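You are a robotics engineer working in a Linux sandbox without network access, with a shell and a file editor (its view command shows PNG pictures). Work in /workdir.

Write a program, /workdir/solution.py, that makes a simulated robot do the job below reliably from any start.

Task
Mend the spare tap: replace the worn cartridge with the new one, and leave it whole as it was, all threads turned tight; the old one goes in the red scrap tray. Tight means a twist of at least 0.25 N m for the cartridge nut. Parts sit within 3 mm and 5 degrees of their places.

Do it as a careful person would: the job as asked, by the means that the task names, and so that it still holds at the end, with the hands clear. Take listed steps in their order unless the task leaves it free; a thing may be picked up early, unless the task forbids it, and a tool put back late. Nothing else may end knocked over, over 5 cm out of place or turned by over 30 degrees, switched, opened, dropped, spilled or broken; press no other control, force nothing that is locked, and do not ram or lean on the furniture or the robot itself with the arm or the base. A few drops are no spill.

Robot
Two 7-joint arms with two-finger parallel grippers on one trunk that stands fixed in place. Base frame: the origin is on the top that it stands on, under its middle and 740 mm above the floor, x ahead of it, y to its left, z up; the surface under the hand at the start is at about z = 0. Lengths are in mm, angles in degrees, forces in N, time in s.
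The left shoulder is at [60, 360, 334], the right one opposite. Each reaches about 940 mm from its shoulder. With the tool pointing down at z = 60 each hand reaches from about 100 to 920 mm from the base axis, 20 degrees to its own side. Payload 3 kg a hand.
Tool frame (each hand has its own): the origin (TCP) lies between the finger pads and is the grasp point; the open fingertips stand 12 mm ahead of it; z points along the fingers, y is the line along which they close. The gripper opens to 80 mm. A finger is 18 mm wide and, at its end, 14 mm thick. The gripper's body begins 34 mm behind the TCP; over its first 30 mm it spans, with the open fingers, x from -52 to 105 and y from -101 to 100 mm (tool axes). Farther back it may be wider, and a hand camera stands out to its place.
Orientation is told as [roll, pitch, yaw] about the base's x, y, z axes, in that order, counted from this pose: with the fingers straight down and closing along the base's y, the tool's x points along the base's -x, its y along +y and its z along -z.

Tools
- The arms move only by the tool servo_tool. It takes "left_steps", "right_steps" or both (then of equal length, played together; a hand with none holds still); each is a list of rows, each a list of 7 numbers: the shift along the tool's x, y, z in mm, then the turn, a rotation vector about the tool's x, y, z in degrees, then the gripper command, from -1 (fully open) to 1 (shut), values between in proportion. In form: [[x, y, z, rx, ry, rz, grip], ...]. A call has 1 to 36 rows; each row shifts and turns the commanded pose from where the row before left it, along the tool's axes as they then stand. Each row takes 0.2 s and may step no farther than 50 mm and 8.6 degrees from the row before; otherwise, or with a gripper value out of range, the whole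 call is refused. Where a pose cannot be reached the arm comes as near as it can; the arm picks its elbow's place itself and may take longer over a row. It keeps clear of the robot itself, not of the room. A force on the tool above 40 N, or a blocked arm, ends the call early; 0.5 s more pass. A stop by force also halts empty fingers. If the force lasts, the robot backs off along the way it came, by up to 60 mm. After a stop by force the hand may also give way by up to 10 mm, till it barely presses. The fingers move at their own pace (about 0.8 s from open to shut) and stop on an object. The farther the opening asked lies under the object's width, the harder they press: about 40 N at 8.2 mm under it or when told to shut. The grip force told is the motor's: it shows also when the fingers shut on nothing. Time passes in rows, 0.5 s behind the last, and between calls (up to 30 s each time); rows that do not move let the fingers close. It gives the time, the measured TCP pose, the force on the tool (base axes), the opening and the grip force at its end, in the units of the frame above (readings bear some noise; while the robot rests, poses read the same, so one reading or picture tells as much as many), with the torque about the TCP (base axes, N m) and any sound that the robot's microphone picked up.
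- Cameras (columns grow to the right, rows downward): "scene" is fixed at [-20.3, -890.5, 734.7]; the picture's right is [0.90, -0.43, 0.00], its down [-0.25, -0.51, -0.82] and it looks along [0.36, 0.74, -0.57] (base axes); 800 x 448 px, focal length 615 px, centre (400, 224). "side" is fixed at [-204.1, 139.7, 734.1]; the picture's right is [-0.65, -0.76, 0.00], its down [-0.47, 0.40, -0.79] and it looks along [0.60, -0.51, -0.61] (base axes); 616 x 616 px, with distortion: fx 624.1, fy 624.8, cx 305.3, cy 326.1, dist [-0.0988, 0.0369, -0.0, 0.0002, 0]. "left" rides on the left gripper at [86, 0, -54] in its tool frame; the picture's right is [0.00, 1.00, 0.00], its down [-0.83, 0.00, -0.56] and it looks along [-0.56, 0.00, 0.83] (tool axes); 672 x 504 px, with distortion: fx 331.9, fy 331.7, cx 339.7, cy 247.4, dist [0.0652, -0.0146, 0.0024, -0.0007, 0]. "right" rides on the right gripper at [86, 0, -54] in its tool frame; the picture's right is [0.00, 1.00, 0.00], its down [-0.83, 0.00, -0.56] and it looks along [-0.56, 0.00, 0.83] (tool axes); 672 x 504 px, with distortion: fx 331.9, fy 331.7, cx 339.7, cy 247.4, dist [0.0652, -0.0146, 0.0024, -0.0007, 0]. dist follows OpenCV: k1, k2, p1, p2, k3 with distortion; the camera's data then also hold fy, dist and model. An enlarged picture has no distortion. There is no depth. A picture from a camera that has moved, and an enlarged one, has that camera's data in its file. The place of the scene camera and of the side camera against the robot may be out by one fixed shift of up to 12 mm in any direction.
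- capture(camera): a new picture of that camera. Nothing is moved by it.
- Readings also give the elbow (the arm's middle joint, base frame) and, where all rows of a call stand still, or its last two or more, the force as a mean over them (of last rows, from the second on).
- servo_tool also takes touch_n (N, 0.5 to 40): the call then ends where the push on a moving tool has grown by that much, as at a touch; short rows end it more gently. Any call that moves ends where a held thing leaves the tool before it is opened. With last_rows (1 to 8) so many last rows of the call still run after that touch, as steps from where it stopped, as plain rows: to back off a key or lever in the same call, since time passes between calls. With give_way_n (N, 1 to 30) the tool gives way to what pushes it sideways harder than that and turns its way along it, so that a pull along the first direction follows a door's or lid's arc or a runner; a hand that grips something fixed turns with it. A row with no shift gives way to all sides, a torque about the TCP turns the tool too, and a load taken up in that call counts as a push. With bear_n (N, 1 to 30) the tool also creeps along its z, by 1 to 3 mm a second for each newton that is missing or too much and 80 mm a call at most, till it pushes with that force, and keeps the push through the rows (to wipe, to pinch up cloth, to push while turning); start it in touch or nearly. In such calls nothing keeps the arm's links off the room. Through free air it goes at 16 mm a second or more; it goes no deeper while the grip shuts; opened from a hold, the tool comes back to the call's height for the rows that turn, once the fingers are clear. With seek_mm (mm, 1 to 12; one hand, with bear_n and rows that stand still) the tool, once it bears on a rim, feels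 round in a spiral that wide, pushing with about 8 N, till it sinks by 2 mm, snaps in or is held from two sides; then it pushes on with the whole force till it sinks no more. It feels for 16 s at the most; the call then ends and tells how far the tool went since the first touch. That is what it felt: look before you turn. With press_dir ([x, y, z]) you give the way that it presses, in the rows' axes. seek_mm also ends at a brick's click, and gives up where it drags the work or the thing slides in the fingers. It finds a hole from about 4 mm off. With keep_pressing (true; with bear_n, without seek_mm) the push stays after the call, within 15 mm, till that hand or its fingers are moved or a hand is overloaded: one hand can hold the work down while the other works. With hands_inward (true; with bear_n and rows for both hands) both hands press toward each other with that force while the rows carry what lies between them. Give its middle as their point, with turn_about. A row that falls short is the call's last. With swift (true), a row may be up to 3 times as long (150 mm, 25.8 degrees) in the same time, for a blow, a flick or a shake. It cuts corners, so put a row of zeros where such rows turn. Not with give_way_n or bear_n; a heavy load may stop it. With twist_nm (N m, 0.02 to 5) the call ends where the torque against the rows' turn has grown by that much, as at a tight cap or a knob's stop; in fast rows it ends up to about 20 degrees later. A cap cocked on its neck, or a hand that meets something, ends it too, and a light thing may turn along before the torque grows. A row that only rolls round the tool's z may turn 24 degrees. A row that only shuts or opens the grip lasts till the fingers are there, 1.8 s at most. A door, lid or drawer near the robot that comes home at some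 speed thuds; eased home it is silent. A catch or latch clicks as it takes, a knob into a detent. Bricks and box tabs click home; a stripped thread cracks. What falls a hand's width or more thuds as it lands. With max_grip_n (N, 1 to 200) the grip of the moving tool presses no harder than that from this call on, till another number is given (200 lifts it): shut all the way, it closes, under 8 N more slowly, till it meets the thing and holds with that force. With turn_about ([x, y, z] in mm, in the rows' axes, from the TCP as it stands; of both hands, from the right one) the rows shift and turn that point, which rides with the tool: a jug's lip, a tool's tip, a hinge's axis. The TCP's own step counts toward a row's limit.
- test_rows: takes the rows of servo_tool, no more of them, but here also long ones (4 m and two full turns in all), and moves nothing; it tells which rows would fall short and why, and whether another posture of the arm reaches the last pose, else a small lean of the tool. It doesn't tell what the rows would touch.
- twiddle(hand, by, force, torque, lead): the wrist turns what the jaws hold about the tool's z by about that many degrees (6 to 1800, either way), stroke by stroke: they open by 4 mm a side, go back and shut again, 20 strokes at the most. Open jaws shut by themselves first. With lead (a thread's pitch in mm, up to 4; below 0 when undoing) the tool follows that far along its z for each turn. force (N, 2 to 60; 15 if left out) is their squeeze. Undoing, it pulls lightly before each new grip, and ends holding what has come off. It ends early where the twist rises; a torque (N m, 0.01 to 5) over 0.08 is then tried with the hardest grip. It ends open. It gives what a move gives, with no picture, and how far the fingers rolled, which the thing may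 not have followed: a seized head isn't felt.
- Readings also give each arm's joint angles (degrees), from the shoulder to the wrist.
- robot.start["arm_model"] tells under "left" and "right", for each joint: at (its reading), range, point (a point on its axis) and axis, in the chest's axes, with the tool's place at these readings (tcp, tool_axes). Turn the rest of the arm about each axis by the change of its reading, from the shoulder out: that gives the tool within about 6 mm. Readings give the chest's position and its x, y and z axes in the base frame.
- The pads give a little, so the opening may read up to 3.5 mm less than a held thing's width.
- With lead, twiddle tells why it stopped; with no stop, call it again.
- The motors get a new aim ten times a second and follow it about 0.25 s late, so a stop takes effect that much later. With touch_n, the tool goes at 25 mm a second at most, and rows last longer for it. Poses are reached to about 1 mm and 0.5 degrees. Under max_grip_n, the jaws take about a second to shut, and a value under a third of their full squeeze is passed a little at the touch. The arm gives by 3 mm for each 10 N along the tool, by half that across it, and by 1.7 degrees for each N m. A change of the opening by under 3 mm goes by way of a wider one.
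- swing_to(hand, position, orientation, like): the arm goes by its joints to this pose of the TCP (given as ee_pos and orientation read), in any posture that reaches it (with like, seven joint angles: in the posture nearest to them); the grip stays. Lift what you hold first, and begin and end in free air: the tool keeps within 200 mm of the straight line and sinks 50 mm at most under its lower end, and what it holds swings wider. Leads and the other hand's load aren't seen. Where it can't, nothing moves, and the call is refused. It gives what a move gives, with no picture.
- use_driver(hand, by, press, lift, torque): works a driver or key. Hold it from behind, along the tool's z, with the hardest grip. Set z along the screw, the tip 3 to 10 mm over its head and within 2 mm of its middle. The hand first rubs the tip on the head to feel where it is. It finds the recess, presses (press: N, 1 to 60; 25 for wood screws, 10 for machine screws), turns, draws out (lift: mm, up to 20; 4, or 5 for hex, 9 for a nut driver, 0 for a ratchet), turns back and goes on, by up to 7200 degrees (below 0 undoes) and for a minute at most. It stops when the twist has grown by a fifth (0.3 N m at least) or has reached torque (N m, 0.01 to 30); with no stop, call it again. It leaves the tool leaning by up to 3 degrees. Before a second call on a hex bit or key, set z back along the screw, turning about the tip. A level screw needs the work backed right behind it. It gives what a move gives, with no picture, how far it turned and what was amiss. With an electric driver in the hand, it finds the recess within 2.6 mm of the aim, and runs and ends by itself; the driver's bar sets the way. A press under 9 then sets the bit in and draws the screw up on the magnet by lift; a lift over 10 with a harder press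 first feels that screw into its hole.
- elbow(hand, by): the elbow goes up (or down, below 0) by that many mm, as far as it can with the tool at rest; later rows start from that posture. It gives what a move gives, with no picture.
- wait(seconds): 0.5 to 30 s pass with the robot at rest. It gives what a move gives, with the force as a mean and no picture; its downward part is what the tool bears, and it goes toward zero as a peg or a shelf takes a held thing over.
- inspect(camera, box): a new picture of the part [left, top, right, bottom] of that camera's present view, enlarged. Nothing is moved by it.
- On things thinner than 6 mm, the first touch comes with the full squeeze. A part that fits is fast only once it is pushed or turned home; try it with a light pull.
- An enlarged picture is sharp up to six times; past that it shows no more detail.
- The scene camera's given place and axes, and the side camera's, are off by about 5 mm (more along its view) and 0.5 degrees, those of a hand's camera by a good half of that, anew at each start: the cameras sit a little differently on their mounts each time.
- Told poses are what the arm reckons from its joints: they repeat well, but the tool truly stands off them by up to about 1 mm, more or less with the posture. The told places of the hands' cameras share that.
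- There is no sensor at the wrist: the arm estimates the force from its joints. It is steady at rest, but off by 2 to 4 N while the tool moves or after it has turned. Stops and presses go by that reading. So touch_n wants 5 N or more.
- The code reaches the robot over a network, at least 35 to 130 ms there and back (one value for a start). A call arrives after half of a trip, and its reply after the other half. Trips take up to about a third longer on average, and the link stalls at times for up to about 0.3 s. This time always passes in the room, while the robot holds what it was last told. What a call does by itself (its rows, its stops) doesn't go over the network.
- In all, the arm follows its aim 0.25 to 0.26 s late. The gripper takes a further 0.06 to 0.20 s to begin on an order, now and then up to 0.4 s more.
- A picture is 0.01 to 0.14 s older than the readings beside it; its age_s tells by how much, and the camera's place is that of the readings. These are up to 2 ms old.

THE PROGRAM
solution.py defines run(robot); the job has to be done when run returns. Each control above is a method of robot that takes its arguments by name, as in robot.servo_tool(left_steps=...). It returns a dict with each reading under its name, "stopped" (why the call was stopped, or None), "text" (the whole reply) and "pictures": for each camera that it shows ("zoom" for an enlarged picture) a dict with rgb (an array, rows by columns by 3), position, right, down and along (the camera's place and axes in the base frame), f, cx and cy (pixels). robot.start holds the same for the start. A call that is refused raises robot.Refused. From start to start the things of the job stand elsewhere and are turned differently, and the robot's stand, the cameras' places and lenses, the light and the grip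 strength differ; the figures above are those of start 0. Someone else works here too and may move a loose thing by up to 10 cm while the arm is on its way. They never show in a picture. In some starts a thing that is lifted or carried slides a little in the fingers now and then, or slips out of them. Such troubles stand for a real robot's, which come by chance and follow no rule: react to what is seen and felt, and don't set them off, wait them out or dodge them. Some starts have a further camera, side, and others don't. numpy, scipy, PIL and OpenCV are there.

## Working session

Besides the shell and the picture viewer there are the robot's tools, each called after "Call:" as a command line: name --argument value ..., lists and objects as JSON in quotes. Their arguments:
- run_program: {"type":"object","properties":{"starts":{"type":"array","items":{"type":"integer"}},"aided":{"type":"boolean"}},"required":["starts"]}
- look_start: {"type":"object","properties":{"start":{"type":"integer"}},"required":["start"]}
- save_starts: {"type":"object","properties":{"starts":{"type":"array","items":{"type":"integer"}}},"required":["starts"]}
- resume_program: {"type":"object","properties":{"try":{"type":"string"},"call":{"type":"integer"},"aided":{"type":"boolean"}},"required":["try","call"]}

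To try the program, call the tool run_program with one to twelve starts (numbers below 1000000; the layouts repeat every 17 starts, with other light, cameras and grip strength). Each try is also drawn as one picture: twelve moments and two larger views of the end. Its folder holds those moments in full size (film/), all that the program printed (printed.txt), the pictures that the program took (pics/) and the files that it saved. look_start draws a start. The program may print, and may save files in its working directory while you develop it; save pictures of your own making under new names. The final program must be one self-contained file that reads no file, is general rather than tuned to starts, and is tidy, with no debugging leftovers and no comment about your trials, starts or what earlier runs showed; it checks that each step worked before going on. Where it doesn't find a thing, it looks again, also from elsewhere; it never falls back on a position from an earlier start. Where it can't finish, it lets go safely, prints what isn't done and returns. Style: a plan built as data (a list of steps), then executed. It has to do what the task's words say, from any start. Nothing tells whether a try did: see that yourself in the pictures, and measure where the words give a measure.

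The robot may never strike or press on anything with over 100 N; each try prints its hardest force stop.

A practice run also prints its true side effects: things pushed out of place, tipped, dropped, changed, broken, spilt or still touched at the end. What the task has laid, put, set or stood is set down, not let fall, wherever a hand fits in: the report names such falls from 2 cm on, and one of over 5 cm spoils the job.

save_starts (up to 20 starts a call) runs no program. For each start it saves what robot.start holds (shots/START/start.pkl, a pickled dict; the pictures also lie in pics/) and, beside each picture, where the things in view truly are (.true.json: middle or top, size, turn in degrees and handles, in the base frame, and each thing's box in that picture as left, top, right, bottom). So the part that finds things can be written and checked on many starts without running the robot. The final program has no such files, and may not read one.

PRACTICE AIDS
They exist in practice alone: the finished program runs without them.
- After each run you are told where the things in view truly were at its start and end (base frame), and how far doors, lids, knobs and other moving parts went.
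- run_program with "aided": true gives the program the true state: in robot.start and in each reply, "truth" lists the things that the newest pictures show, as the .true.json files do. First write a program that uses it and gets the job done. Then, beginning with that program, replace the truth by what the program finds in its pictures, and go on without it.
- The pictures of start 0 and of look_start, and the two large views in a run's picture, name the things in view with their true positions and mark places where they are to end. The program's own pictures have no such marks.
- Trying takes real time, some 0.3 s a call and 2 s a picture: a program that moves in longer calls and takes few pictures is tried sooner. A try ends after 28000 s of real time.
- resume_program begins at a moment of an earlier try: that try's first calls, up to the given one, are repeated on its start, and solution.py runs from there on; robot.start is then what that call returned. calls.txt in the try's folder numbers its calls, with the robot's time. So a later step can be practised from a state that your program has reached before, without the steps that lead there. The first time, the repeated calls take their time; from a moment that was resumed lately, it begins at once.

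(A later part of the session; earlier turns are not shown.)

```bash
cd /workdir; cat src/f_look.py; cat dev/tail.py dev/ev.sh dev/vt.py dev/build.sh
```

```text
# ---------------------------------------------------------------- looking for things

# The camera's x and y high above the bench, and the hand's yaw there.
LOOKOUTS = [(250, -150, 0), (400, -190, -180), (300, 80, 0), (480, -20, -180)]


def overhead(x, y, yaw):
    tool = tool_pose((0, 0, 0), yaw, lean=28)
    return shift(*(x, y, 450) - moved(tool, CAMERA)) @ tool


def attitudes(thing, most_tilt):
    for tilt, spin in thing.postures:
        count = max(1, round(22 * math.sin(math.radians(tilt)))) if thing.postures is ANY_TILT else 24
        for yaw in np.arange(count) * 360 / count if tilt <= most_tilt else ():
            yield turn(pitch=tilt, yaw=yaw) @ turn(yaw=spin)


class Scout(Bench):
    """Finds the things, and keeps track of them."""

    def __init__(self, robot):
        super().__init__(robot)
        self.eye = Eye(self.arm)
        self.first_views = {}   # lookout -> what it showed before anything was touched
        self.last_places = {}   # thing -> where its middle was when it was lost from sight

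    def view_from(self, tools, *detail):
        """A list with the view from the first of these tool poses that can be reached, or an empty one."""
        for tool in itertools.islice((tool for tool in tools if crowding(tool) < 10 and self.is_clear([tool, tool], 20)), 8):
            if self.go_to(tool):
                view = self.eye.look(*detail)
                if self.held:
                    view.cover(self.held.shape, view.tool @ self.hold)
                return [view]
        return []

    def overview(self, x, y, yaw):
        return [view for dx, dy in ((60, 0), (0, 60), (-50, 0), (0, -60))
                for view in self.view_from([overhead(x + dx, y + dy, yaw)])]

    def look_down(self, place, *detail):
        tools = (toward_open_space(overhead(*place, yaw), aside) for aside in (0, 60, 120, 200) for yaw in (-45, -90, 0))
        return self.view_from(tools, *detail)

    def look_around(self, point, radius, stations):
        """Close views of a point; each station is a turn from the easiest yaw and a height above it."""
        views = []
        for angle, height in stations:
            tools = (toward_open_space(tool_pose(point + (0, 0, height + rise), easiest_yaw(point) + share * angle), aside)
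                     for share in (1, 0.75, 0.5) for aside in (0, 35, 70) for rise in (0, 45, 90))
            views += self.view_from(tools, point, radius)
        return views

    def find_tap(self):
        """Look down on the bench from two sides at least; the tap is known by its lever's dots and its outline."""
        whole = Shape(*(Shape(thing.shape, at=shift(z=thing.seat)) for thing in (TAP, DOME, LEVER)))
        found = [(0.4, None)]
        for lookout in LOOKOUTS:
            views = self.overview(*lookout)
            if len(views) < 3:
                continue
            self.first_views[lookout] = views
            for red, blue in find_dots(views, (*lookout[:2], LEVER.seat + DOTS[0, 2]), 300, 1.0)[:6]:
                pose = shift(*(red + blue)[:2] / 2) @ turn(yaw=bearing(red - blue) - 90)
                found.append((np.median([refine(whole, pose, [view], [], (3, 3, 3, 0, 0, 8)).share for view in views]), pose))
            pose = max(found, key=lambda entry: entry[0])[1]
            if pose is not None and len(self.first_views) > 1:
                return self.note_tap(pose)
        raise Unfinished("the tap is not to be seen")

    def note_tap(self, pose):
        self.poses.update({thing: raised(pose, thing.seat) for thing in (TAP, WORN, NUT, DOME, LEVER)})

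    def measure_tap(self):
        """Seeing the lever's dots from all round gives both the tap's place and the camera's own error."""
        top = moved(self.poses[LEVER], DOTS.mean(axis=0))
        far_views = [view for views in self.first_views.values() for view in views]

        def sightings(views):
            return [(view, dots) for view in views for dots in find_dots([view], top, 22, 0.2)[:1]]

        near = []
        for stations in (((115, 110), (55, 60), (0, 130), (-55, 60), (-110, 90)), ((-85, 70), (-25, 90), (85, 70))):
            near += sightings(self.look_around(top, 55, stations))
            if len(near) >= 4:
                break
        else:
            raise Unfinished("the lever's dots cannot be made out from close by")
        self.eye.mount, lever = calibrate(sightings(far_views) + near, self.poses[LEVER])
        self.note_tap(raised(lever, -lever[2, 3]))
        for view in far_views:
            view.remount()

    def map_bench(self):
        """Find the tray and the new cartridge; all else that stands up is clutter."""
        self.clutter = np.vstack([relief(views) for views in self.first_views.values()])
        self.thin_clutter()
        for thing in (TRAY, NEW):
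            if not any(self.pick_out(thing, lookout, views, SURE) for lookout, views in self.first_views.items()):
                self.search(thing)
            self.thin_clutter()

    def thin_clutter(self):
        """Drop the points on the robot and on known things, and stray specks in the air."""
        points = self.clutter[(length(self.clutter[:, :2] - IDLE_SHOULDER) > 150) & (length(self.clutter[:, :2]) > 100)]
        for shape, pose in self.bodies():
            points = points[shape.distance(moved(inverse(pose), points)) > 25]
        self.clutter = points[cKDTree(points).query_ball_point(points, 50, return_length=True) > points[:, 2] / 8]

    def search(self, thing):
        """Find a thing anew: near its last place, else from the lookouts or on the tap."""
        self.forget(thing)
        for sure in (VERY_SURE, SURE):
            if thing is not TRAY and thing in self.last_places and self.examine(thing, self.last_places[thing], sure):
                return
            for lookout in LOOKOUTS:
                views = self.overview(*lookout)
                for view, other in itertools.product(views, set(self.poses) - {TAP, TRAY}):
                    view.cover(other.shape, self.poses[other])
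                if views and self.pick_out(thing, lookout, views, sure):
                    return
                if thing is not TRAY and lookout == LOOKOUTS[0] and self.examine(thing, self.poses[TAP][:3, 3], sure):
                    return
        raise Unfinished(f"the {thing.name} is not to be seen")

    def pick_out(self, thing, lookout, views, sure):
        """Whether the thing is found at any of the places that these views from a lookout point to."""
        if thing is TRAY:
            return self.note(TRAY, find_tray(views, lookout, 400))
        earlier = [] if thing is NEW else self.first_views.get(lookout, [])
        places = likely_places(thing, views, earlier if len(earlier) == len(views) else [])
        return any(self.examine(thing, place, sure) for place in itertools.islice(filter(self.is_in_the_open, places), 4))

    def is_in_the_open(self, place):
        """Whether a place is off the robot, with no tall clutter between it and the tap."""
        line = np.linspace(self.poses[TAP][:2, 3], place[:2], 40)
        tall = self.clutter[self.clutter[:, 2] > 70, :2]
        return (np.sum(length(line[:, None] - tall).min(axis=0) < 15) < 5
                and length(place[:2]) > 60 and length(place[:2] - IDLE_SHOULDER) > 85)

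    def examine(self, thing, place, sure):
        """Whether views from three sides show the thing, in any attitude, about this place."""
        shape, tap = thing.shape, self.poses[TAP]
        if length(place[:2] - tap[:2, 3]) < 35:
            middle = moved(tap, (0, 0, 115))
            guesses = [self.seat_of(thing) @ attitude for attitude in attitudes(thing, 50)]
            offsets = lattice(span(12, 3), span(12, 3), np.arange(0, thing.entry - thing.seat + 6, 3))
        else:
            middle = np.array([*place[:2], 20])
            guesses = [shift(*middle[:2] - moved(attitude, shape.middle)[:2], -lowest(shape, attitude)) @ attitude
                       for attitude in attitudes(thing, 180)]
            offsets = lattice(span(36, 3), span(36, 3), (0, 4, 9))
        detail, is_handy = (middle, shape.radius + 45), length(place[:2] - tap[:2, 3]) < 230
        views = self.look_around(*detail, ((100, 70), (0, 70), (-100, 70))) if is_handy else []
        for side in ((-90, 0), (45, 80), (45, -80))[len(views):]:
            views += self.look_down(middle[:2] + side, *detail)
        if len(views) < 2:
            return False
        pose = locate(thing, guesses, offsets, views, self.bodies(thing), (3, 3, 3, 8, 8, 8), sure=sure)
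        if pose is None or (self.on_tap(pose) and pose[2, 3] < thing.seat - 3):
            return False
        rests = (settled(shape, pose, floor) for floor in (0, TRAY_FLOOR, thing.seat))
        rest = min(rests, key=lambda rest: mismatch(shape, rest, pose))
        return self.note(thing, rest if mismatch(shape, rest, pose) < 3.5 else pose)

    def forget(self, thing):
        if thing in self.poses:
            self.last_places[thing] = moved(self.poses.pop(thing), thing.shape.middle)

    def note(self, thing, pose):
        self.forget(thing)
        if pose is not None:
            self.poses[thing] = pose
        return pose is not None

    def confirm(self, thing):
        """Look at a thing from where the hand is, and put its place right."""
        pose = self.poses[thing]
        view = self.eye.look(moved(pose, thing.shape.middle), thing.shape.radius + 25)
        offsets = lattice(span(12, 1.5), span(12, 1.5), [0])
        if not self.note(thing, locate(thing, [pose], offsets, [view], self.bodies(thing), (3, 3, 0, 0, 0, 8))):
            raise Mishap("it is not where it was expected")

    def check_bench(self):
        """Glance over the loose things, and look for any that is no longer in its place."""
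        loose = [thing for thing, pose in self.poses.items() if thing is not TAP and not self.on_tap(pose)]
        places = np.array([self.poses[thing][:3, 3] for thing in loose])
        middle = (places.min(axis=0) + places.max(axis=0)) / 2
        for view in self.look_down(middle[:2], middle, length(places - middle).max() + 90):
            for thing in loose:
                if not self.still_there(thing, view):
                    print(f"  {thing.name}: it is not seen in its place")
                    self.forget(thing)
        for thing in loose:
            if thing not in self.poses:
                self.search(thing)

    def still_there(self, thing, view):
        pose = self.poses[thing]
        if thing is TRAY:
            seen = find_tray([view], pose[:2, 3], 150)
            return seen is not None and length((seen - pose)[:2, 3]) < 14
        return refine(thing.shape, pose, [view], self.bodies(thing), (2, 2, 0, 0, 0, 3)).share > 0.28

    def measure_hold(self):
        """See how the held thing sits in the fingers. Gives the view, with the thing covered, or None."""
        thing, view = self.held, self.eye.look()
        tool = view.tool
        guesses = [tool @ turn(pitch=pitch) @ self.hold @ turn(yaw=spin)
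                   for pitch in span(48, 8) for spin in (span(12, 12) if thing is LEVER else [0])]
        offsets = lattice(span(15, 1.5), [0], span(15, 1.5) + 4.5) @ tool[:3, :3].T
        pose = locate(thing, guesses, offsets, [view], [], (3, 1, 3, 1.5, 6, 5), tool)
        if pose is None:
            return None
        unslid = tool @ self.hold
        unslid = unslid @ turn(yaw=bearing((inverse(unslid) @ pose)[:3, 0]))
        if mismatch(thing.shape, unslid, pose) < 3:
            pose = refine(thing.shape, unslid, [view], [], (2, 2, 0.3, 0.15, 0.15, 4), unslid).pose
        self.hold = inverse(tool) @ pose
        self.square_up_stem()
        view.cover(thing.shape, pose)
        return view

    def square_up_stem(self):
        """A cartridge that is held by the flats of its stem lies square to the fingers."""
        if self.handhold is STEM and self.arm.width < STEM.width + 0.5:
            self.hold = self.hold @ turn(yaw=wrapped(bearing(self.hold[1, :2]), period=90))




# ======== dev only: logs and picture dumps; the truth is stored but never used
import pickle, time, sys, os
LOG=open('log.txt','w')
_print=print
def log(*a): _print(*a,file=LOG,flush=True)
def print(*a):
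    log(*a)
    if a[0].startswith(('  ','Stopped','The tap')): _print(a[0][:110])
def fmt(P): return 'None' if P is None else '%s yaw %.1f tilt %.1f'%(P[:3,3].round(1).tolist(),bearing(P[:3,0]),tilt_of(P))
class Spy:
    def __init__(s,r): s.r=r; s.n=0; s.tests=0
    def __getattr__(s,k): return getattr(s.r,k)
    def test_rows(s,**k):
        r=s.r.test_rows(**k)
        if 'short' in r['text']: log('      ? fails',r['text'][:150].replace('\n',' '))
        return r
    def servo_tool(s,**k):
        r=s.r.servo_tool(**k); st=k.pop('left_steps')
        extra=[l[:90] for l in r['text'].split('\n') if not l.startswith(('left_','right_','chest','left joints','right joints','stops so'))]
        log('      .',sys._getframe(2).f_code.co_name,sys._getframe(3).f_code.co_name,len(st),k or '',r['left_ee_pos'],r['left_orientation'],'lag',(r['left_ee_pos']-JOB[0].arm.aim[:3,3]).round(1).tolist(),'F',np.round(r['left_contact_force']).tolist(),'Tz',r['left_ft_torque'][2],'w',r['left_width'],r['left_grasp_force'],extra)
        return r
    def inspect(s,**k):
        r=s.r.inspect(**k); j=JOB[0]; f=sys._getframe(2); names=[]; t=None
        while f and f.f_code.co_name!='run':
            names.append(f.f_code.co_name); t=t or f.f_locals.get('thing'); f=f.f_back
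        tag=[n for n in names if n in('find_tap','measure_tap','examine','search','confirm','check_bench','measure_hold')][0]
        tag=dict(find_tap='survey',measure_tap='calib',measure_hold='hold',check_bench='bench').get(tag,tag)
        if tag in('examine','search','confirm','hold'): tag+=' '+t.name
        pic=dict(r['pictures']['zoom']); pic.update(truth=r.get('truth'),tool=j.arm.pose,tag=tag,opening=j.arm.width,cast=j.eye.cast,mount=j.eye.mount,poses={k.name:v for k,v in j.poses.items()},hold=j.hold)
        pickle.dump(pic,open('v%03d_%s.pkl'%(s.n,tag.replace(' ','_')),'wb'))
        tn={'lever':'spare tap lever','dome':'tap dome'}.get(t.name,t.name) if t else None
        log('   picture',s.n,tag,[(o['centre'],o['yaw'],o['tilt']) for o in r.get('truth') or [] if o['name']==tn]); s.n+=1
        return r
JOB=[]; FITS=[]
def wrap(owner,name,after):
    f=owner[name] if isinstance(owner,dict) else getattr(owner,name)
    def g(*a,**k):
        t0=time.process_time(); r=f(*a,**k); after(r,*a,dt=time.process_time()-t0); return r
    owner.__setitem__(name,g) if isinstance(owner,dict) else setattr(owner,name,g)
G=globals()
wrap(Bench,'__init__',lambda r,s,*a,dt:JOB.append(s))
wrap(G,'refine',lambda r,*a,dt:FITS.append(r))
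wrap(G,'best_fit',lambda r,*a,dt:FITS.append(r))
wrap(G,'locate',lambda r,t,*a,dt:log('   locate',t.name,'OK' if r is not None else 'NO',fmt(FITS[-1].pose),'share %.2f ev %.0f %.1fs'%(*FITS[-1][1:],dt)))
wrap(G,'calibrate',lambda r,sg,*a,dt:log('   calibrate',len(sg),fmt(r[0]),'lever',fmt(r[1])))
wrap(G,'likely_places',lambda r,t,*a,dt:log('   places',t.name,np.round(r).tolist()))
wrap(G,'find_tray',lambda r,*a,dt:log('   tray',fmt(r)))
wrap(Scout,'still_there',lambda r,s,t,*a,dt:t is TRAY or log('   still',t.name,r,'%.2f'%FITS[-1].share))
wrap(Scout,'measure_hold',lambda r,s,dt:log('   hold',s.held.name,fmt(DOWN@s.hold)))
wrap(Scout,'thin_clutter',lambda r,s,dt:np.save('clutter.npy',s.clutter))
wrap(Scout,'search',lambda r,s,t,*a,dt:print('    found %s %s'%(t.name,fmt(s.poses[t]))))
wrap(Repair,'seat_as_seen',lambda r,s,t,*a,dt:log('   seat',t.name,fmt(FITS[-1].pose),'share %.2f'%FITS[-1].share,'stroke',np.round(s.stroke)))
_run=run
def run(robot):
    cv2.setNumThreads(1)
    _run(Spy(robot)); log('cpu',time.process_time())
#!/bin/bash
# events of a run
for r in "$@"; do echo "=== $r"; grep -v "^      [.?]" /workdir/runs/$r/log.txt | grep -v "picture\|still\|tray \[\|locate.*OK\|  seat\|^[a-z]\|calibrate" | grep -v "hold.*tilt [0-4]\.[0-9]$" | sed 's/; the commanded.*//; s/\.[0-9]\([],]\)/\1/g' | cut -c1-${W:-100} | uniq -c | sed 's/^ *1 //' | tail -n +2 | head -${N:-60}; done
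import glob,pickle,sys,time,types
CAST={}
src=''.join(open(f).read() for f in sorted(glob.glob('/workdir/src/[a-d]_*.py')))
exec(compile(src,'src','exec'))
sys.path.insert(0,'/workdir/dev')
from mont import mont
np.set_printoptions(precision=2,suppress=True,linewidth=180)
def load(f,mount=np.eye(4)):
    p=pickle.load(open(f,'rb')); ex=p.get('extra') or {}
    cam=types.SimpleNamespace(mount=mount,cast=p.get('cast'))
    v=View(cam,p,p['tool'],p.get('opening',ex.get('width',80) if 'hold' in p['tag'] else 80)); v.p=p; v.file=f
    if cam.cast is None:
        r=f.rsplit('/',1)[0]
        if r not in CAST:
            q=pickle.load(open(glob.glob(r+'/v000*')[0],'rb')); w=View(cam,q,q['tool'],80); CAST[r]=np.median(w.chroma[w.free==0],axis=0)
        cam.cast=CAST[r]
    v.truth={o['name']:o for o in p['truth'] or []}
    return v
def views(run,pat,mount=np.eye(4)): return [load(f,mount) for f in sorted(glob.glob(f'{run}/v*{pat}*.pkl'))]
def runs(p): return sorted(glob.glob('/workdir/runs/'+p),key=lambda r:(r.split('_start')[0],int(r.split('start')[1])))
def lever_from(dots): return shift(*dots.mean(axis=0)-DOTS.mean(axis=0))@turn(yaw=bearing(dots[0]-dots[1])-90)
def draw(v,items,others=(),scale=1.5,gain=1.4,txt=None,crop=None):
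    im=cv2.resize(np.clip(v.p['rgb'][:,:,::-1]*gain,0,255).astype(np.uint8),None,fx=scale,fy=scale,interpolation=cv2.INTER_CUBIC)
    for k,(sh,P) in enumerate(items):
        pts,_=v.outline(sh,P,[o for o in others if o[0] is not sh],2.0)
        for u in (v.pixels(pts)+.5)*scale-.5: cv2.circle(im,tuple(np.round(u*16).astype(int).tolist()),14,[(0,255,0),(0,0,255),(255,255,0),(255,0,255),(0,255,255)][k%5],-1,cv2.LINE_AA,4)
    cv2.putText(im,txt or v.file.split('start')[1][:-4],(4,22),0,.7,(0,255,255),2)
    return im
def ortho(v,frame,xs,ys,res=8,gain=1.5):
    gx,gy=np.meshgrid(np.arange(xs[0],xs[1],1/res),np.arange(ys[1],ys[0],-1/res))
    im=v.sample(np.clip(v.p['rgb'][:,:,::-1]*gain,0,255).astype(np.uint8),moved(frame,np.dstack([gx,gy,0*gx]))); ov=im.copy()
    for x in range(int(np.ceil(xs[0]/5)*5),xs[1],5): u=int((x-xs[0])*res); cv2.line(ov,(u,0),(u,9999),(255,255,0),1)
    for y in range(int(np.ceil(ys[0]/5)*5),ys[1],5): u=int((ys[1]-y)*res); cv2.line(ov,(0,u),(9999,u),(255,255,0),1)
    im=cv2.addWeighted(im,.82,ov,.18,0)
    for x in range(int(np.ceil(xs[0]/10)*10),xs[1],10): cv2.putText(im,str(x),(int((x-xs[0])*res)+1,im.shape[0]-4),0,.4,(0,255,255))
    for y in range(int(np.ceil(ys[0]/10)*10),ys[1],10): cv2.putText(im,str(y),(1,int((ys[1]-y)*res)-1),0,.4,(0,255,255))
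    return im
M=pickle.load(open('/workdir/dev/mounts.pkl','rb'))
NAMES={'new cartridge':NEW,'worn cartridge':WORN,'cartridge nut':NUT,'tap dome':DOME,'spare tap lever':LEVER,'scrap tray':TRAY}
BY={t.name.replace(' ','_'):t for t in NAMES.values()}
MID={NEW:(-1.5,0,33),WORN:(-1.5,0,33),NUT:(0,0,11.5),DOME:(0,0,22),LEVER:(27.6,0,12.6),TRAY:(0,0,12.5)}
def true_poses(v):
    out={}
    for o in v.p['truth'] or []:
        if o['name'] in NAMES:
            t=NAMES[o['name']]; P=shift(*o['centre'])@turn(yaw=o['yaw']+90)@shift(*-np.array(MID[t])); P[2,3]=o['foot_top_z'][0] if o['tilt']<3 else P[2,3]
            out[t]=P
    return out
def thing_of(v): return BY[v.file.split('/')[-1][:-4].split('_',2)[2]]
def scene(v,r,t): return [(TAP.shape,shift(z=-108)@M[r][1])]+[(k.shape,P) for k,P in true_poses(v).items() if k is not t]
def crop(im,v,P,sh,half,scale):
    c=(v.pixels(moved(P,sh.middle))*scale).astype(int); h=int(half/v.pixel_size(P[:3,3])*scale)
    big=cv2.copyMakeBorder(im,3*h,3*h,3*h,3*h,0); o=big[c[1]+2*h:c[1]+4*h,c[0]+2*h:c[0]+4*h]
    return cv2.resize(o,(600,600),interpolation=cv2.INTER_AREA) if o.size else np.zeros((600,600,3),np.uint8)
def tile(v,sh,Ps,others=(),half=45,txt=''):
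    sc=300/(half/v.pixel_size(Ps[0][:3,3]))
    im=crop(draw(v,[(sh,P) for P in Ps],others,scale=sc,gain=1.25,txt=' '),v,Ps[0],sh,half,sc)
    cv2.putText(im,v.file.split('start')[1][:-4]+' '+txt,(4,22),0,.7,(0,255,255),2); return im

FITS=[]
_bf=best_fit
def best_fit(*a):
    f=_bf(*a); FITS.append(f); return f
def colour_share(t,P,V): return np.concatenate([v.coloured_like(t)[v.patch(t.shape,P)*v.free>0] for v in V]).mean()
ALL={t.name:t for t in (TAP,TRAY,LEVER,DOME,NUT,WORN,NEW)}
def ld(f):
    f=glob.glob(f if f.startswith('/') else '/workdir/runs/'+f)[0]
    v=load(f,pickle.load(open(f,'rb'))['mount']); v.poses={ALL[k]:P for k,P in v.p['poses'].items()}; return v
def lds(pat): return [ld(f) for f in sorted(glob.glob('/workdir/runs/'+pat))]
#!/bin/bash
cd /workdir; cat src/[a-h]_*.py > solution.py; [ "$1" = final ] || cat dev/tail.py $1 >> solution.py; python3 -m py_compile solution.py && wc -l solution.py
```

```bash
cd /workdir; cat src/g_hands.py
```

```text
# ---------------------------------------------------------------- handling

HOVER = 70.0   # how far behind its grip the hand stops to look


def hand_gap(tool, opening, points):
    """How near the hand and the wrist come to the points, or the wrist to the table."""
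    hand, wrist = hand_and_wrist(tool, opening)
    return min(clearance(*hand, points), clearance(*wrist, points), lowest(*wrist) - 8)


def resting_height(shape, hold, tool):
    """How high the TCP is over a floor when the held thing, or else the hand, comes down to it."""
    return tool[2, 3] - min(lowest(shape, tool @ hold), lowest(hand_shape(FULLY_OPEN), tool) - 2)


def resting_leans(shape, hold):
    """(cost, lean of the hand) for setting down a thing so held, the best first: upright, and with no fall."""
    upright = math.degrees(math.atan2(hold[0, 2], -hold[2, 2]))
    ranked = []
    for lean in span(MOST_SLANT - 2, 4) + wrapped(upright, period=4):
        tool = tool_pose((0, 0, 0), 0, lean)
        fall = resting_height(shape, hold, tool) + lowest(shape, tool @ hold)
        if fall < 15:
            ranked.append((tilt_of(tool @ hold) + 2 * fall + 0.05 * abs(lean), lean))
    return sorted(ranked) or [(180.0, 0.0)]


def grips_on(thing, pose):
    """(cost, tool pose in the thing's frame, handhold) for each way to take a thing from above.

    A toppled thing is best taken in balance, and so that it can be set down more upright.
    """
    toppled, top = tilt_of(pose) > 45, moved(pose, thing.shape.hull)[:, 2].max()
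    for rank, handhold in enumerate(thing.handholds):
        level = bearing(pose[2]) if handhold.is_round and abs(pose[2, 2]) < 0.99 else 0
        for yaw, lean in itertools.product(range(0, 360, handhold.spacing), range(-180, 180, 4 if toppled else 15)):
            grip = handhold.grip(level + yaw, lean)
            tool = pose @ grip
            slant = 180 - tilt_of(tool)
            if slant > MOST_SLANT + 0.5 or abs(tool[2, 1]) > 0.3:
                continue
            cost = abs(lean) + 60 * rank
            if toppled:
                overhang = length(np.cross(thing.centre - handhold.point, grip[:3, 1]))
                cost = 2 * resting_leans(thing.shape, inverse(grip))[0][0] + overhang + 3 * rank
            for rise in (0, 7):
                if 1.5 < lowest(hand_shape(handhold.opening), tool) + rise < top - 7:
                    yield cost + 0.3 * slant + 50 * abs(tool[2, 1]) + 4 * rise, inverse(pose) @ raised(tool, rise), handhold


def fingers_behind(points, target, way):
    """(tool pose, opening) with a fingertip just behind a body's points, to push the target among them along the way."""
    heights = [height for height in (4, 14, 28) if height < points[:, 2].max() - 7]
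    for height, lean, opening, yaw in itertools.product(heights, (0, 25, -25, 50, -50), (FULLY_OPEN, 0), (90, -90, 0, 180)):
        hand, tool = hand_shape(opening), tool_pose((0, 0, 0), bearing(way) + yaw, lean)
        tip = moved(tool, (0, 0.59 * opening, 3))
        tool = shift(*(target - tip - 8 * unit(way))[:2], height - lowest(hand, tool)) @ tool
        if clearance(hand, tool, points) < -2:
            while min(clearance(hand, tool, points), clearance(hand, backed_off(tool, 20), points)) < 3:
                tool = shift(*-4 * unit(way)) @ tool
            yield tool, opening


class Hands(Scout):
    """Picks things up and puts them down without touching anything else."""

    def __init__(self, robot):
        super().__init__(robot)
        self.failed_tools = []   # poses in which the hand has tried in vain to take hold
        self.stroke = None       # the yaws between which the hand can turn on the tap

    def failures_near(self, tool):
        return sum(mismatch(hand_shape(FULLY_OPEN), tool, failed) < 45 for failed in self.failed_tools)

    def grips(self, thing, drawback):
        """(grip, handhold) where the hand has room, the best first; `drawback` is the caller's own cost of a grip."""
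        pose, points, ranked = self.poses[thing], self.obstacles(thing), []
        for cost, grip, handhold in grips_on(thing, pose):
            tool = pose @ grip
            swing = abs(tool_yaw(tool) - tool_yaw(self.arm.aim))
            cost += drawback(grip) + 1.5 * crowding(tool) + 40 * self.failures_near(tool) + 0.04 * swing
            ranked.append((cost, grip, handhold))
        ranked = cheapest_first(ranked)
        for first in range(0, len(ranked), 40):
            batch = []
            for cost, grip, handhold in ranked[first:first + 40]:
                gap = min(hand_gap(backed_off(pose @ grip, back), handhold.opening, points) for back in (0, 20, 45))
                own_gap = min(clearance(hand_shape(opening), grip, thing.shape.cloud)
                              for opening in (handhold.opening, handhold.width + 5))
                if gap > 1.5 and own_gap > 1:
                    batch.append((cost + 1.2 * max(0, 12 - gap), grip, handhold))
            yield from (entry[1:] for entry in cheapest_first(batch))

    def lift_needed(self, thing, pose):
        return max(thing.entry + 18 - lowest(thing.shape, pose), 10) if self.on_tap(pose) else 30

    def grasp(self, thing, drawback):
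        """Look at the thing from just above, then shut the fingers on it."""
        arm, pose = self.arm, self.poses[thing]
        rise = self.lift_needed(thing, pose)
        choices = ((backed_off(pose @ grip, HOVER), [pose @ grip, raised(pose @ grip, rise)], (grip, handhold))
                   for grip, handhold in self.grips(thing, drawback))
        grip, handhold = self.go_to_first(choices, "it")
        self.confirm(thing)
        if mismatch(thing.shape, pose, self.poses[thing]) > 5:
            raise Misplaced("it has shifted")
        tool = self.poses[thing] @ grip
        if handhold.is_round and tilt_of(pose) < 5:
            tool[:3, :3] = (pose @ grip)[:3, :3]   # the hand need not follow its spin
        self.failed_tools.append(tool)
        arm.fingers(handhold.opening)
        arm.move(backed_off(tool, 50), step=20)
        if arm.feel(tool, force=9) > 3:
            raise Mishap("the fingers met something on the way to it")
        self.shut_on(thing, handhold)
        self.failed_tools.clear()

    def shut_on(self, thing, handhold):
        self.handhold = handhold
        self.arm.fingers(0)
        if not -4 < self.arm.width - handhold.width < 4.5:
            raise Mishap("the fingers did not shut on it")
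        hold = inverse(self.arm.pose) @ self.poses.pop(thing)
        self.held, self.hold = thing, shift(y=-moved(hold, handhold.point)[1]) @ hold
        self.square_up_stem()

    def pushes(self, thing):
        """(start, way, opening) for the strokes that push a thing, or its far end, toward more room; the best first."""
        shape, pose, points, ranked = thing.shape, self.poses[thing], self.obstacles(thing), []
        points = points[length(points - pose[:3, 3]) < 400]
        far_end = 0.2 * thing.centre + 0.8 * max(shape.hull, key=lambda point: length(point - thing.centre))
        ways = np.array([moved(turn(yaw=angle), (far, 0, 0)) for angle in range(0, 360, 15) for far in (0, 30, 60, 90)])
        for weight, target in zip((1, 0.5), moved(pose, [thing.centre, far_end])):
            costs = self.rate_spots((target + ways)[:, :2], points)[0]
            ranked += [(weight * (cost - costs[0]), target, way) for cost, way in zip(costs, ways) if cost < costs[0] - 2]
        least_gap = min(clearance(shape, pose, points), 2) - 2
        for _, target, way in cheapest_first(ranked):
            if all(clearance(shape, shift(*share * way) @ pose, points) > least_gap for share in np.linspace(0, 1, 8)):
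                for start, opening in fingers_behind(moved(pose, shape.cloud), target, way):
                    tools = (backed_off(shift(*share * way) @ start, back) for share in (0, 1, 0.5) for back in (0, 35))
                    if all(crowding(tool) < 10 and hand_gap(tool, opening, points) > 1.5 for tool in tools):
                        yield start, way, opening

    def push_out(self, thing):
        """Push a thing that is too hemmed in to be gripped toward more room."""
        arm = self.arm
        choices = ((backed_off(start, HOVER), [start, shift(*way) @ start], (start, way, opening))
                   for start, way, opening in self.pushes(thing) if not self.failures_near(start))
        start, way, opening = self.go_to_first(choices, "it")
        self.failed_tools.append(start)
        arm.fingers(opening)
        if arm.feel(start, force=9) > 3:
            raise Mishap("the fingers met something on the way to it")
        left = arm.feel(shift(*way) @ start, force=9)
        self.poses[thing] = shift(*way - left * unit(way)) @ self.poses[thing]
        eased = shift(*-4 * unit(way)) @ arm.aim
        arm.move(eased, backed_off(eased, HOVER), step=20)
        raise Mishap("it was hemmed in, and has been pushed out")

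    def lift(self):
        """Lift the held thing clear; if something overhangs it, draw it out from under that first."""
        start = self.arm.aim
        rise = self.lift_needed(self.held, start @ self.hold)
        way = [raised(start, rise)]
        if not self.on_tap(start @ self.hold) and not self.is_clear([start, raised(start, 70)], 1.5):
            asides = (shift(*step) @ start for step in sorted(lattice(span(40, 20), span(40, 20), [4]), key=length))
            ways = ([raised(start, 4), aside, raised(aside, rise)] for aside in asides)
            way = next((way for way in ways if self.is_clear([*way, raised(way[-1], 40)], 1.5)), way)
        self.arm.move(*way, step=14)
        self.check_hold()

    def has_hold(self):
        return self.held is not None and self.arm.width > 0.6 * self.handhold.width

    def check_hold(self):
        if not self.has_hold():
            raise Mishap("it slipped out")

    def let_go(self, floor):
        """Open the fingers, back away from what they held, and see that it stays."""
        thing, self.held = self.held, None
        self.poses[thing] = settled(thing.shape, self.arm.pose @ self.hold, floor)
        self.arm.fingers(self.handhold.opening)
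        self.arm.move(backed_off(self.arm.aim, HOVER), step=25)
        self.arm.fingers(FULLY_OPEN)
        self.confirm(thing)

    def rate_spots(self, spots, points):
        """The cost of having a thing at each of these spots among the points, and whether it can be set down there."""
        to_trunk, to_idle_arm, to_own_arm = (length(spots - part) for part in ((0, 0), IDLE_SHOULDER, OWN_SHOULDER))
        room = cKDTree(points[:, :2]).query(spots)[0]
        usable = (room > 32) & (spots[:, 0] > 45) & (to_trunk > 125) & (to_idle_arm > 200) & (abs(to_own_arm - 550) < 228)
        strain = np.maximum(0, [260 - to_idle_arm, 200 - to_trunk, 130 - spots[:, 0], 2 * (to_own_arm - 720)]).sum(axis=0)
        return 0.08 * length(spots - self.poses[TAP][:2, 3]) + 0.3 * strain - np.minimum(room, 70), usable

    def free_spots(self):
        """(cost, place) for places on the table with room around them, the handiest first."""
        spots = (self.poses[TAP][:3, 3] + lattice(span(220, 10), span(220, 10), [0]))[:, :2]
        (costs, usable), chosen = self.rate_spots(spots, self.obstacles()), []
        for i in np.argsort(costs):
            if usable[i] and len(chosen) < 60 and all(length(spots[i] - spot) > 15 for _, spot in chosen):
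                chosen.append((costs[i], spots[i]))
        return chosen

    def resting_tools(self, spots, floor, lean, margin):
        """Tool poses with this lean that rest the held thing on one of the spots, the best first."""
        waiting = []
        for spot_cost, spot in spots:
            while waiting and waiting[0][0] < spot_cost - 10:
                yield waiting.pop(0)[1]
            yaws = self.resting_yaws((*spot, floor), lean, margin)
            waiting = cheapest_first(waiting + [(spot_cost + cost, tool) for cost, tool in yaws[::3][:3]])
        yield from (tool for _, tool in waiting)

    def resting_yaws(self, spot, lean, margin):
        """(cost, tool pose) for the yaws at which there is room to rest the held thing on this spot, the best first."""
        thing, now, ranked = self.held, tool_yaw(self.arm.aim), []
        points = self.obstacles(*([TRAY] if spot[2] else []))
        points = points[length(points - spot) < 380]
        foot = thing.shape.middle * (0, 0, 1)
        for yaw in now + np.arange(0, 360, 10):
            tool = tool_pose((0, 0, 0), yaw, lean)
            tool = shift(*spot) @ shift(*-moved(tool @ self.hold, foot)[:2], resting_height(thing.shape, self.hold, tool)) @ tool
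            riders = [(thing.shape, tool @ self.hold), *hand_and_wrist(tool, self.handhold.opening)]
            if (crowding(tool) < 10 and lowest(*riders[-1]) > 10
                    and all(clearance(shape, raised(pose, rise), points) > margin for rise in (0, 35) for shape, pose in riders)):
                gap = min(25, *(clearance(shape, pose, points) for shape, pose in riders))
                leaning_back = max(0, tool[0, 2])
                cost = 0.1 * abs(tool_yaw(tool) - now) + 50 * leaning_back + self.awkwardness(tool @ self.hold, points)
                ranked.append((cost - gap, tool))
        return cheapest_first(ranked)

    def awkwardness(self, pose, points):
        """How hard the held thing would be to take from this pose: to stand it up, or by a grip that suits the tap."""
        if tilt_of(pose) > 40:
            tool = tool_pose(moved(pose, self.held.handholds[0].point), bearing(-pose[:3, 2]), lean=-28)
            return 2 * crowding(tool) + 4 * max(0, 18 - hand_gap(tool, FULLY_OPEN, points))
        if self.held.round:
            return 0
        spin = bearing(pose[:3, 0]) - bearing(self.poses[TAP][:3, 0])
        return 0.3 * min(crowding(tool_pose(pose[:3, 3], yaw + spin)) for yaw in np.linspace(*self.stroke, 7)[1:-1])

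    def set_down(self, on=None):
        """Rest the held thing on a free spot of the table, or in the middle of the tray."""
        thing, arm = self.held, self.arm
        spots, floor = ([(0, self.poses[TRAY][:2, 3])], TRAY_FLOOR) if on is TRAY else (self.free_spots(), 0.0)
        for _ in range(3):
            before, leans = self.hold, [lean for _, lean in resting_leans(thing.shape, self.hold)]
            tools = (tool for lean, margin in [(leans[0], 9)] + [(lean, 4) for lean in leans[::2]]
                     for tool in itertools.islice(self.resting_tools(spots, floor, lean, margin), 40))
            self.go_to_first(((raised(tool, 40), [raised(tool, -3), backed_off(tool, HOVER)], None) for tool in tools),
                             "a place for it")
            view = self.measure_hold()
            if view is None or tilt_of(inverse(before) @ self.hold) < 4:
                break
        if on is TRAY and view and not self.still_there(TRAY, view):
            self.search(TRAY)
            raise Misplaced("the tray was not seen under it")
        doubt = 0 if view else 18
        gap = arm.pose[2, 3] - resting_height(thing.shape, self.hold, arm.pose) - floor
        target = raised(arm.aim, -gap - 1.5 - doubt)
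        arm.move(raised(target, 12 + 2 * doubt), step=15)
        if arm.feel(target, force=7, step=3) > 8 + 2 * doubt:
            if on is not TRAY:
                self.clutter = np.vstack([self.clutter, (*arm.pose[:2, 3], 10)])
            raise Mishap("something is in its way")
        self.check_hold()
        self.let_go(floor)

    def recover(self, thing):
        """After a mishap: get the hand clear, and forget where the thing was unless it is still held."""
        arm = self.arm
        arm.play([arm.aim] * 3)
        if not self.has_hold():
            if self.held:
                self.poses[self.held], self.held = arm.pose @ self.hold, None
            self.forget(thing)
            if arm.opening == 0:
                arm.fingers(max(arm.width + 15, self.handhold.opening))
        with suppress(Mishap):
            back = arm.aim if self.held else backed_off(arm.aim, 40)
            arm.move(back, raised(back, max(0, 175 - back[2, 3])), step=20)
        if not self.held:
            arm.fingers(FULLY_OPEN)

    def stand_down(self):
        """Put down whatever is held, and get the hand clear."""
        thing, arm = self.held, self.arm
        with suppress(Mishap):
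            if self.has_hold():
                self.set_down()
        with suppress(Mishap):
            if self.has_hold():
                arm.feel(raised(arm.aim, -arm.aim[2, 3]), force=7)
        self.held = None
        with suppress(Mishap):
            self.recover(thing)
```

```bash
cd /workdir; cat src/h_job.py; grep -n "v04[2-9]\|v05[01]" runs/028_start37/log.txt | head -20
```

```text
# ---------------------------------------------------------------- the job

def rolled(start, angle, step=23):
    """Rows that turn the hand about its own axis, anticlockwise for an angle above 0."""
    count = max(1, math.ceil(abs(angle) / step))
    return [start @ turn(yaw=-angle * row / count) for row in range(count + 1)]


class Repair(Hands):
    """The steps that the plan is made of."""

    def __init__(self, robot):
        super().__init__(robot)
        self.fast = set()      # parts that were felt to go home
        self.misses = 0        # times running that a part did not go onto the tap

    def clear_idle_arm(self):
        away = -135.0
        for reach, posture in ((450, [away, -15, 0, 120, 0, 70, 0]), (660, [away, 22, 0, 75, 0, 80, 0])):
            position = moved(shift(*IDLE_SHOULDER) @ turn(yaw=away), (reach, 0, 430))
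            reply = self.robot.swing_to(hand="right", position=position.tolist(), orientation=[0, 0, away], like=posture)
            if length(reply["right_ee_pos"] - position) > 50:
                raise Unfinished("the right arm did not get out of the way")
        self.arm.fingers(FULLY_OPEN)

    def find_stroke(self):
        nut = moved(raised(self.seat_of(NUT), -2), NUT_RIM.point)
        middle = easiest_yaw(nut)
        for half in (110, 80, 55, 45, 35, 25):
            sweep = [tool_pose(nut, middle + side * (half + 3)) for side in (0, -1, 1)]
            if self.way_to(tool_pose(nut + (0, 0, 120), middle), *sweep):
                self.stroke = (middle - half, middle + half)
                return
        raise Unfinished("the hand has no room to turn the nut")

    def take_off(self, thing):
        self.persist(thing, self.is_aside, self.set_down)

    def scrap(self, thing):
        self.persist(thing, self.is_scrapped, lambda: self.set_down(on=TRAY))

    def fit(self, thing):
        def drawback(grip):
            """Grips that would need an awkward yaw at the tap come later."""
            yaw = tool_yaw(self.seat_of(thing) @ grip)
            return 0 if thing.round else np.clip(2 * max(self.stroke[0] - yaw, yaw - self.stroke[1]) + 10, 0, 50)

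        self.persist(thing, self.is_fitted, self.put_on_tap, drawback)

    def look_over(self):
        """With the hand lifted clear, see that the worn cartridge is still in the tray."""
        self.scrap(WORN)
        if self.arm.pose[2, 3] < 250:
            self.check_bench()

    def is_aside(self, thing):
        return abs(self.poses[thing][2, 3]) < 2 and tilt_of(self.poses[thing]) < 5

    def is_scrapped(self, thing):
        points = moved(inverse(self.poses[TRAY]) @ self.poses[thing], thing.shape.cloud)
        return np.abs(points[:, :2]).max() < 52 and points[:, 2].min() < TRAY_FLOOR + 3

    def is_fitted(self, thing):
        error = inverse(self.seat_of(thing)) @ self.poses[thing]
        return (thing in self.fast and length(error[:3, 3]) < 3 and tilt_of(error) < 4
                and (thing is not LEVER or abs(bearing(error[:3, 0])) < 3))

    def persist(self, thing, is_done, put, drawback=lambda grip: 0):
        """Pick the thing up and put it where it belongs, till it is seen to be there."""
        checked = False
        for _ in range(16):
            try:
                if self.held is None:
                    if not checked:
                        self.check_bench()
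                        checked = True
                    if thing not in self.poses:
                        self.search(thing)
                    if is_done(thing):
                        return
                    self.pick_up(thing, drawback)
                put()
            except Misplaced as change:
                print(f"  {thing.name}: {change}")
            except Mishap as mishap:
                print(f"  {thing.name}: {mishap}")
                self.recover(thing)
                checked = False
        raise Unfinished(f"the {thing.name} could not be put in its place")

    def pick_up(self, thing, drawback):
        pose = self.poses[thing]
        self.fast.discard(thing)
        if thing is NUT and self.on_tap(pose) and pose[2, 3] < NUT.seat + THREAD_LENGTH + 1.5 and tilt_of(pose) < 5:
            self.unscrew()
        else:
            try:
                self.grasp(thing, drawback)
            except OutOfReach:
                if self.on_tap(pose):
                    raise
                self.push_out(thing)
        self.lift()

    def tool_at_seat(self, seat):
        """The tool pose that puts the held thing in this seat."""
        if self.held.round:
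            yaw = self.stroke[1] if self.held is NUT else np.mean(self.stroke)
            seat = seat @ turn(yaw=yaw - tool_yaw(seat @ inverse(self.hold)))
        return seat @ inverse(self.hold)

    def seat_as_seen(self, thing, view):
        """The thing's seat, going by where the tap is in the same picture as the held thing."""
        stack = Shape(*(Shape(part.shape, at=pose) for part, pose in self.poses.items() if part is TAP or self.on_tap(pose)))
        fit = refine(stack, np.eye(4), [view], [], (0.6, 0.6, 0, 0, 0, 0))
        return (fit.pose if fit.share > 0.4 and length(fit.pose[:3, 3]) < 2.5 else np.eye(4)) @ self.seat_of(thing)

    def put_on_tap(self):
        """Lower the held thing into its seat, unless it is badly held for that."""
        thing, arm = self.held, self.arm
        above = thing.entry - thing.seat
        rest = THREAD_LENGTH if thing is NUT else 0
        tool, view = self.tool_at_seat(self.seat_of(thing)), None
        if (self.misses < 3 and self.handhold is thing.handholds[0] and tilt_of(tool) > 162
                and self.go_to(raised(tool, above + 25), raised(tool, rest - 6))):
            view = self.measure_hold()
        if view:
            tool = self.tool_at_seat(self.seat_as_seen(thing, view))
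        if not (view and tilt_of(tool) > 162 and arm.reaches([raised(tool, above + 25), raised(tool, rest - 5)])
                and clearance(hand_shape(self.handhold.width), raised(tool, rest), self.obstacles()) > 0.5):
            return self.take_anew()
        if self.misses:
            tool = shift(*moved(turn(yaw=120 * self.misses), (0.8, 0, 0))) @ tool
        if tilt_of(inverse(arm.aim) @ tool) > 2:
            arm.move(raised(tool, above + 25))
        arm.move(raised(tool, above + 5), step=10)
        self.misses += 1
        arm.sounds.clear()
        short = arm.feel(raised(tool, rest - 4), force=10) - 4
        self.check_hold()
        if short > (5 if thing.snaps else 2.2):
            raise Mishap(f"it stopped {short:.0f} mm short of its seat")
        if thing is NUT:
            self.screw_down()
        elif thing.snaps:
            self.press_home(tool)
        self.misses = 0
        self.fast.add(thing)
        self.let_go(thing.seat)

    def take_anew(self):
        """Set the held thing down for a better grip; a cartridge's key is then looked for from all round."""
        thing, self.misses = self.held, 0
        self.set_down()
        if thing is NEW:
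            self.search(thing)

    def press_home(self, tool):
        """Press till the catch is heard to take, then ease off."""
        arm = self.arm
        start = arm.aim
        for depth in (4, 7, 10):
            arm.play([raised(start, -depth / 2), raised(start, -depth)])
            is_home = arm.sounds[-1:] == ["snap"] and arm.pose[2, 3] < tool[2, 3] + 2.5
            if is_home:
                break
        arm.play([raised(arm.aim, arm.pose[2, 3] - arm.aim[2, 3] - 1.5)])
        if not is_home:
            raise Mishap("it did not snap in")

    def nut_grip(self, yaw, height):
        return tool_pose(moved(raised(self.poses[TAP], height), NUT_RIM.point), yaw)

    def regrip_nut(self, yaw, height):
        """Let go of the nut, whose foot is at this height, and take hold of it at another yaw."""
        arm = self.arm
        self.held, self.poses[NUT] = None, raised(self.poses[TAP], height)
        square = self.nut_grip(tool_yaw(arm.aim), height + 0.5)
        stop = arm.play([NUT_RIM.width + 12, *glide(arm.aim, square), *rolled(square, yaw - tool_yaw(square))])
        if stop:
            raise Mishap(stop)
        arm.move(arm.aim)
        arm.play([self.nut_grip(yaw, height + 0.5)])
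        self.shut_on(NUT, NUT_RIM)

    def unscrew(self):
        """Turn the nut stroke by stroke till it follows a light pull."""
        arm, (first, last) = self.arm, self.stroke
        height = self.poses[NUT][2, 3]
        self.go_to_first([(self.nut_grip(first, height + HOVER), [], None)], "it")
        self.confirm(NUT)
        arm.move(self.nut_grip(first, height + 30))
        if arm.feel(self.nut_grip(first, height + 0.5), force=9) > 3:
            raise Mishap("the fingers met something on the way to it")
        self.shut_on(NUT, NUT_RIM)
        for _ in range(math.ceil(360 * (THREAD_TURNS + 2) / (last - first))):
            height = min(height + THREAD_PITCH * (last - first) / 360, NUT.seat + THREAD_LENGTH)
            arm.play(rolled(self.nut_grip(first, height + 1.5), last - first))
            before, slack = arm.pose[2, 3], arm.aim
            arm.play([raised(slack, 1.5), raised(slack, 3)])
            self.check_hold()
            if arm.pose[2, 3] - before > 1.8:
                return
            arm.play([raised(slack, -1)])
            self.regrip_nut(first, height)
        self.held = None
        raise Mishap("it does not come loose")

    def screw_down(self):
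        """Run the nut down, and turn on slowly past the end of its thread, the pads slipping on it.

        It must then prove tight three times: the twist stops a turn, or holds the wrist back at its end.
        """
        arm, (first, last) = self.arm, self.stroke
        yaw, turns, proofs = first, 0.0, 0
        while proofs < 3:
            if turns > THREAD_TURNS + 2.5:
                self.let_go(NUT.seat)
                raise Mishap("it does not come tight")
            height = NUT.seat + max(0, THREAD_LENGTH - THREAD_PITCH * turns)
            if yaw < first + 15:
                self.regrip_nut(last, height)
                yaw = last
            free_run, proving = 360 * (THREAD_TURNS - 0.1 - turns), turns > THREAD_TURNS + 0.15
            angle = min(max(free_run, 30), yaw - first)
            rows = rolled(self.nut_grip(yaw, height - 0.7), -angle, 23 if free_run > 30 else 5)
            stop = arm.play(rows, twist_nm=PROVING_TWIST if proving else MOST_TWIST)
            self.check_hold()
            lag = tool_yaw(arm.pose) - (yaw - angle)
            is_tight = "torque" in stop if stop else lag / WRIST_GIVE > 1.2 * LEAST_TWIST
            proofs = proofs + 1 if proving and is_tight else max(proofs - 1, 0)
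            yaw, turns = first if stop else yaw - angle, turns + max(angle - lag, 10) / 360


PLAN = [
    ("turn the right arm out of the way", Repair.clear_idle_arm),
    ("find the tap", Repair.find_tap),
    ("measure where the tap stands", Repair.measure_tap),
    ("find the scrap tray and the new cartridge", Repair.map_bench),
    ("find room to turn the nut", Repair.find_stroke),
    ("pull the lever off", Repair.take_off, LEVER),
    ("pull the dome off", Repair.take_off, DOME),
    ("unscrew the cartridge nut", Repair.take_off, NUT),
    ("put the worn cartridge in the scrap tray", Repair.scrap, WORN),
    ("put the new cartridge in", Repair.fit, NEW),
    ("screw the cartridge nut tight", Repair.fit, NUT),
    ("press the dome on", Repair.fit, DOME),
    ("press the lever on", Repair.fit, LEVER),
    ("lift the hand clear and look the bench over", Repair.look_over),
]


def run(robot):
    repair = Repair(robot)
    for number, (title, step, *arguments) in enumerate(PLAN):
        print(title)
        try:
            step(repair, *arguments)
        except (Unfinished, Mishap, robot.Refused) as reason:
            print(f"Stopped: {reason}. Not done: {'; '.join(title for title, *_ in PLAN[number:])}.")
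            repair.stand_down()
            return
    print("The tap is mended.")
```

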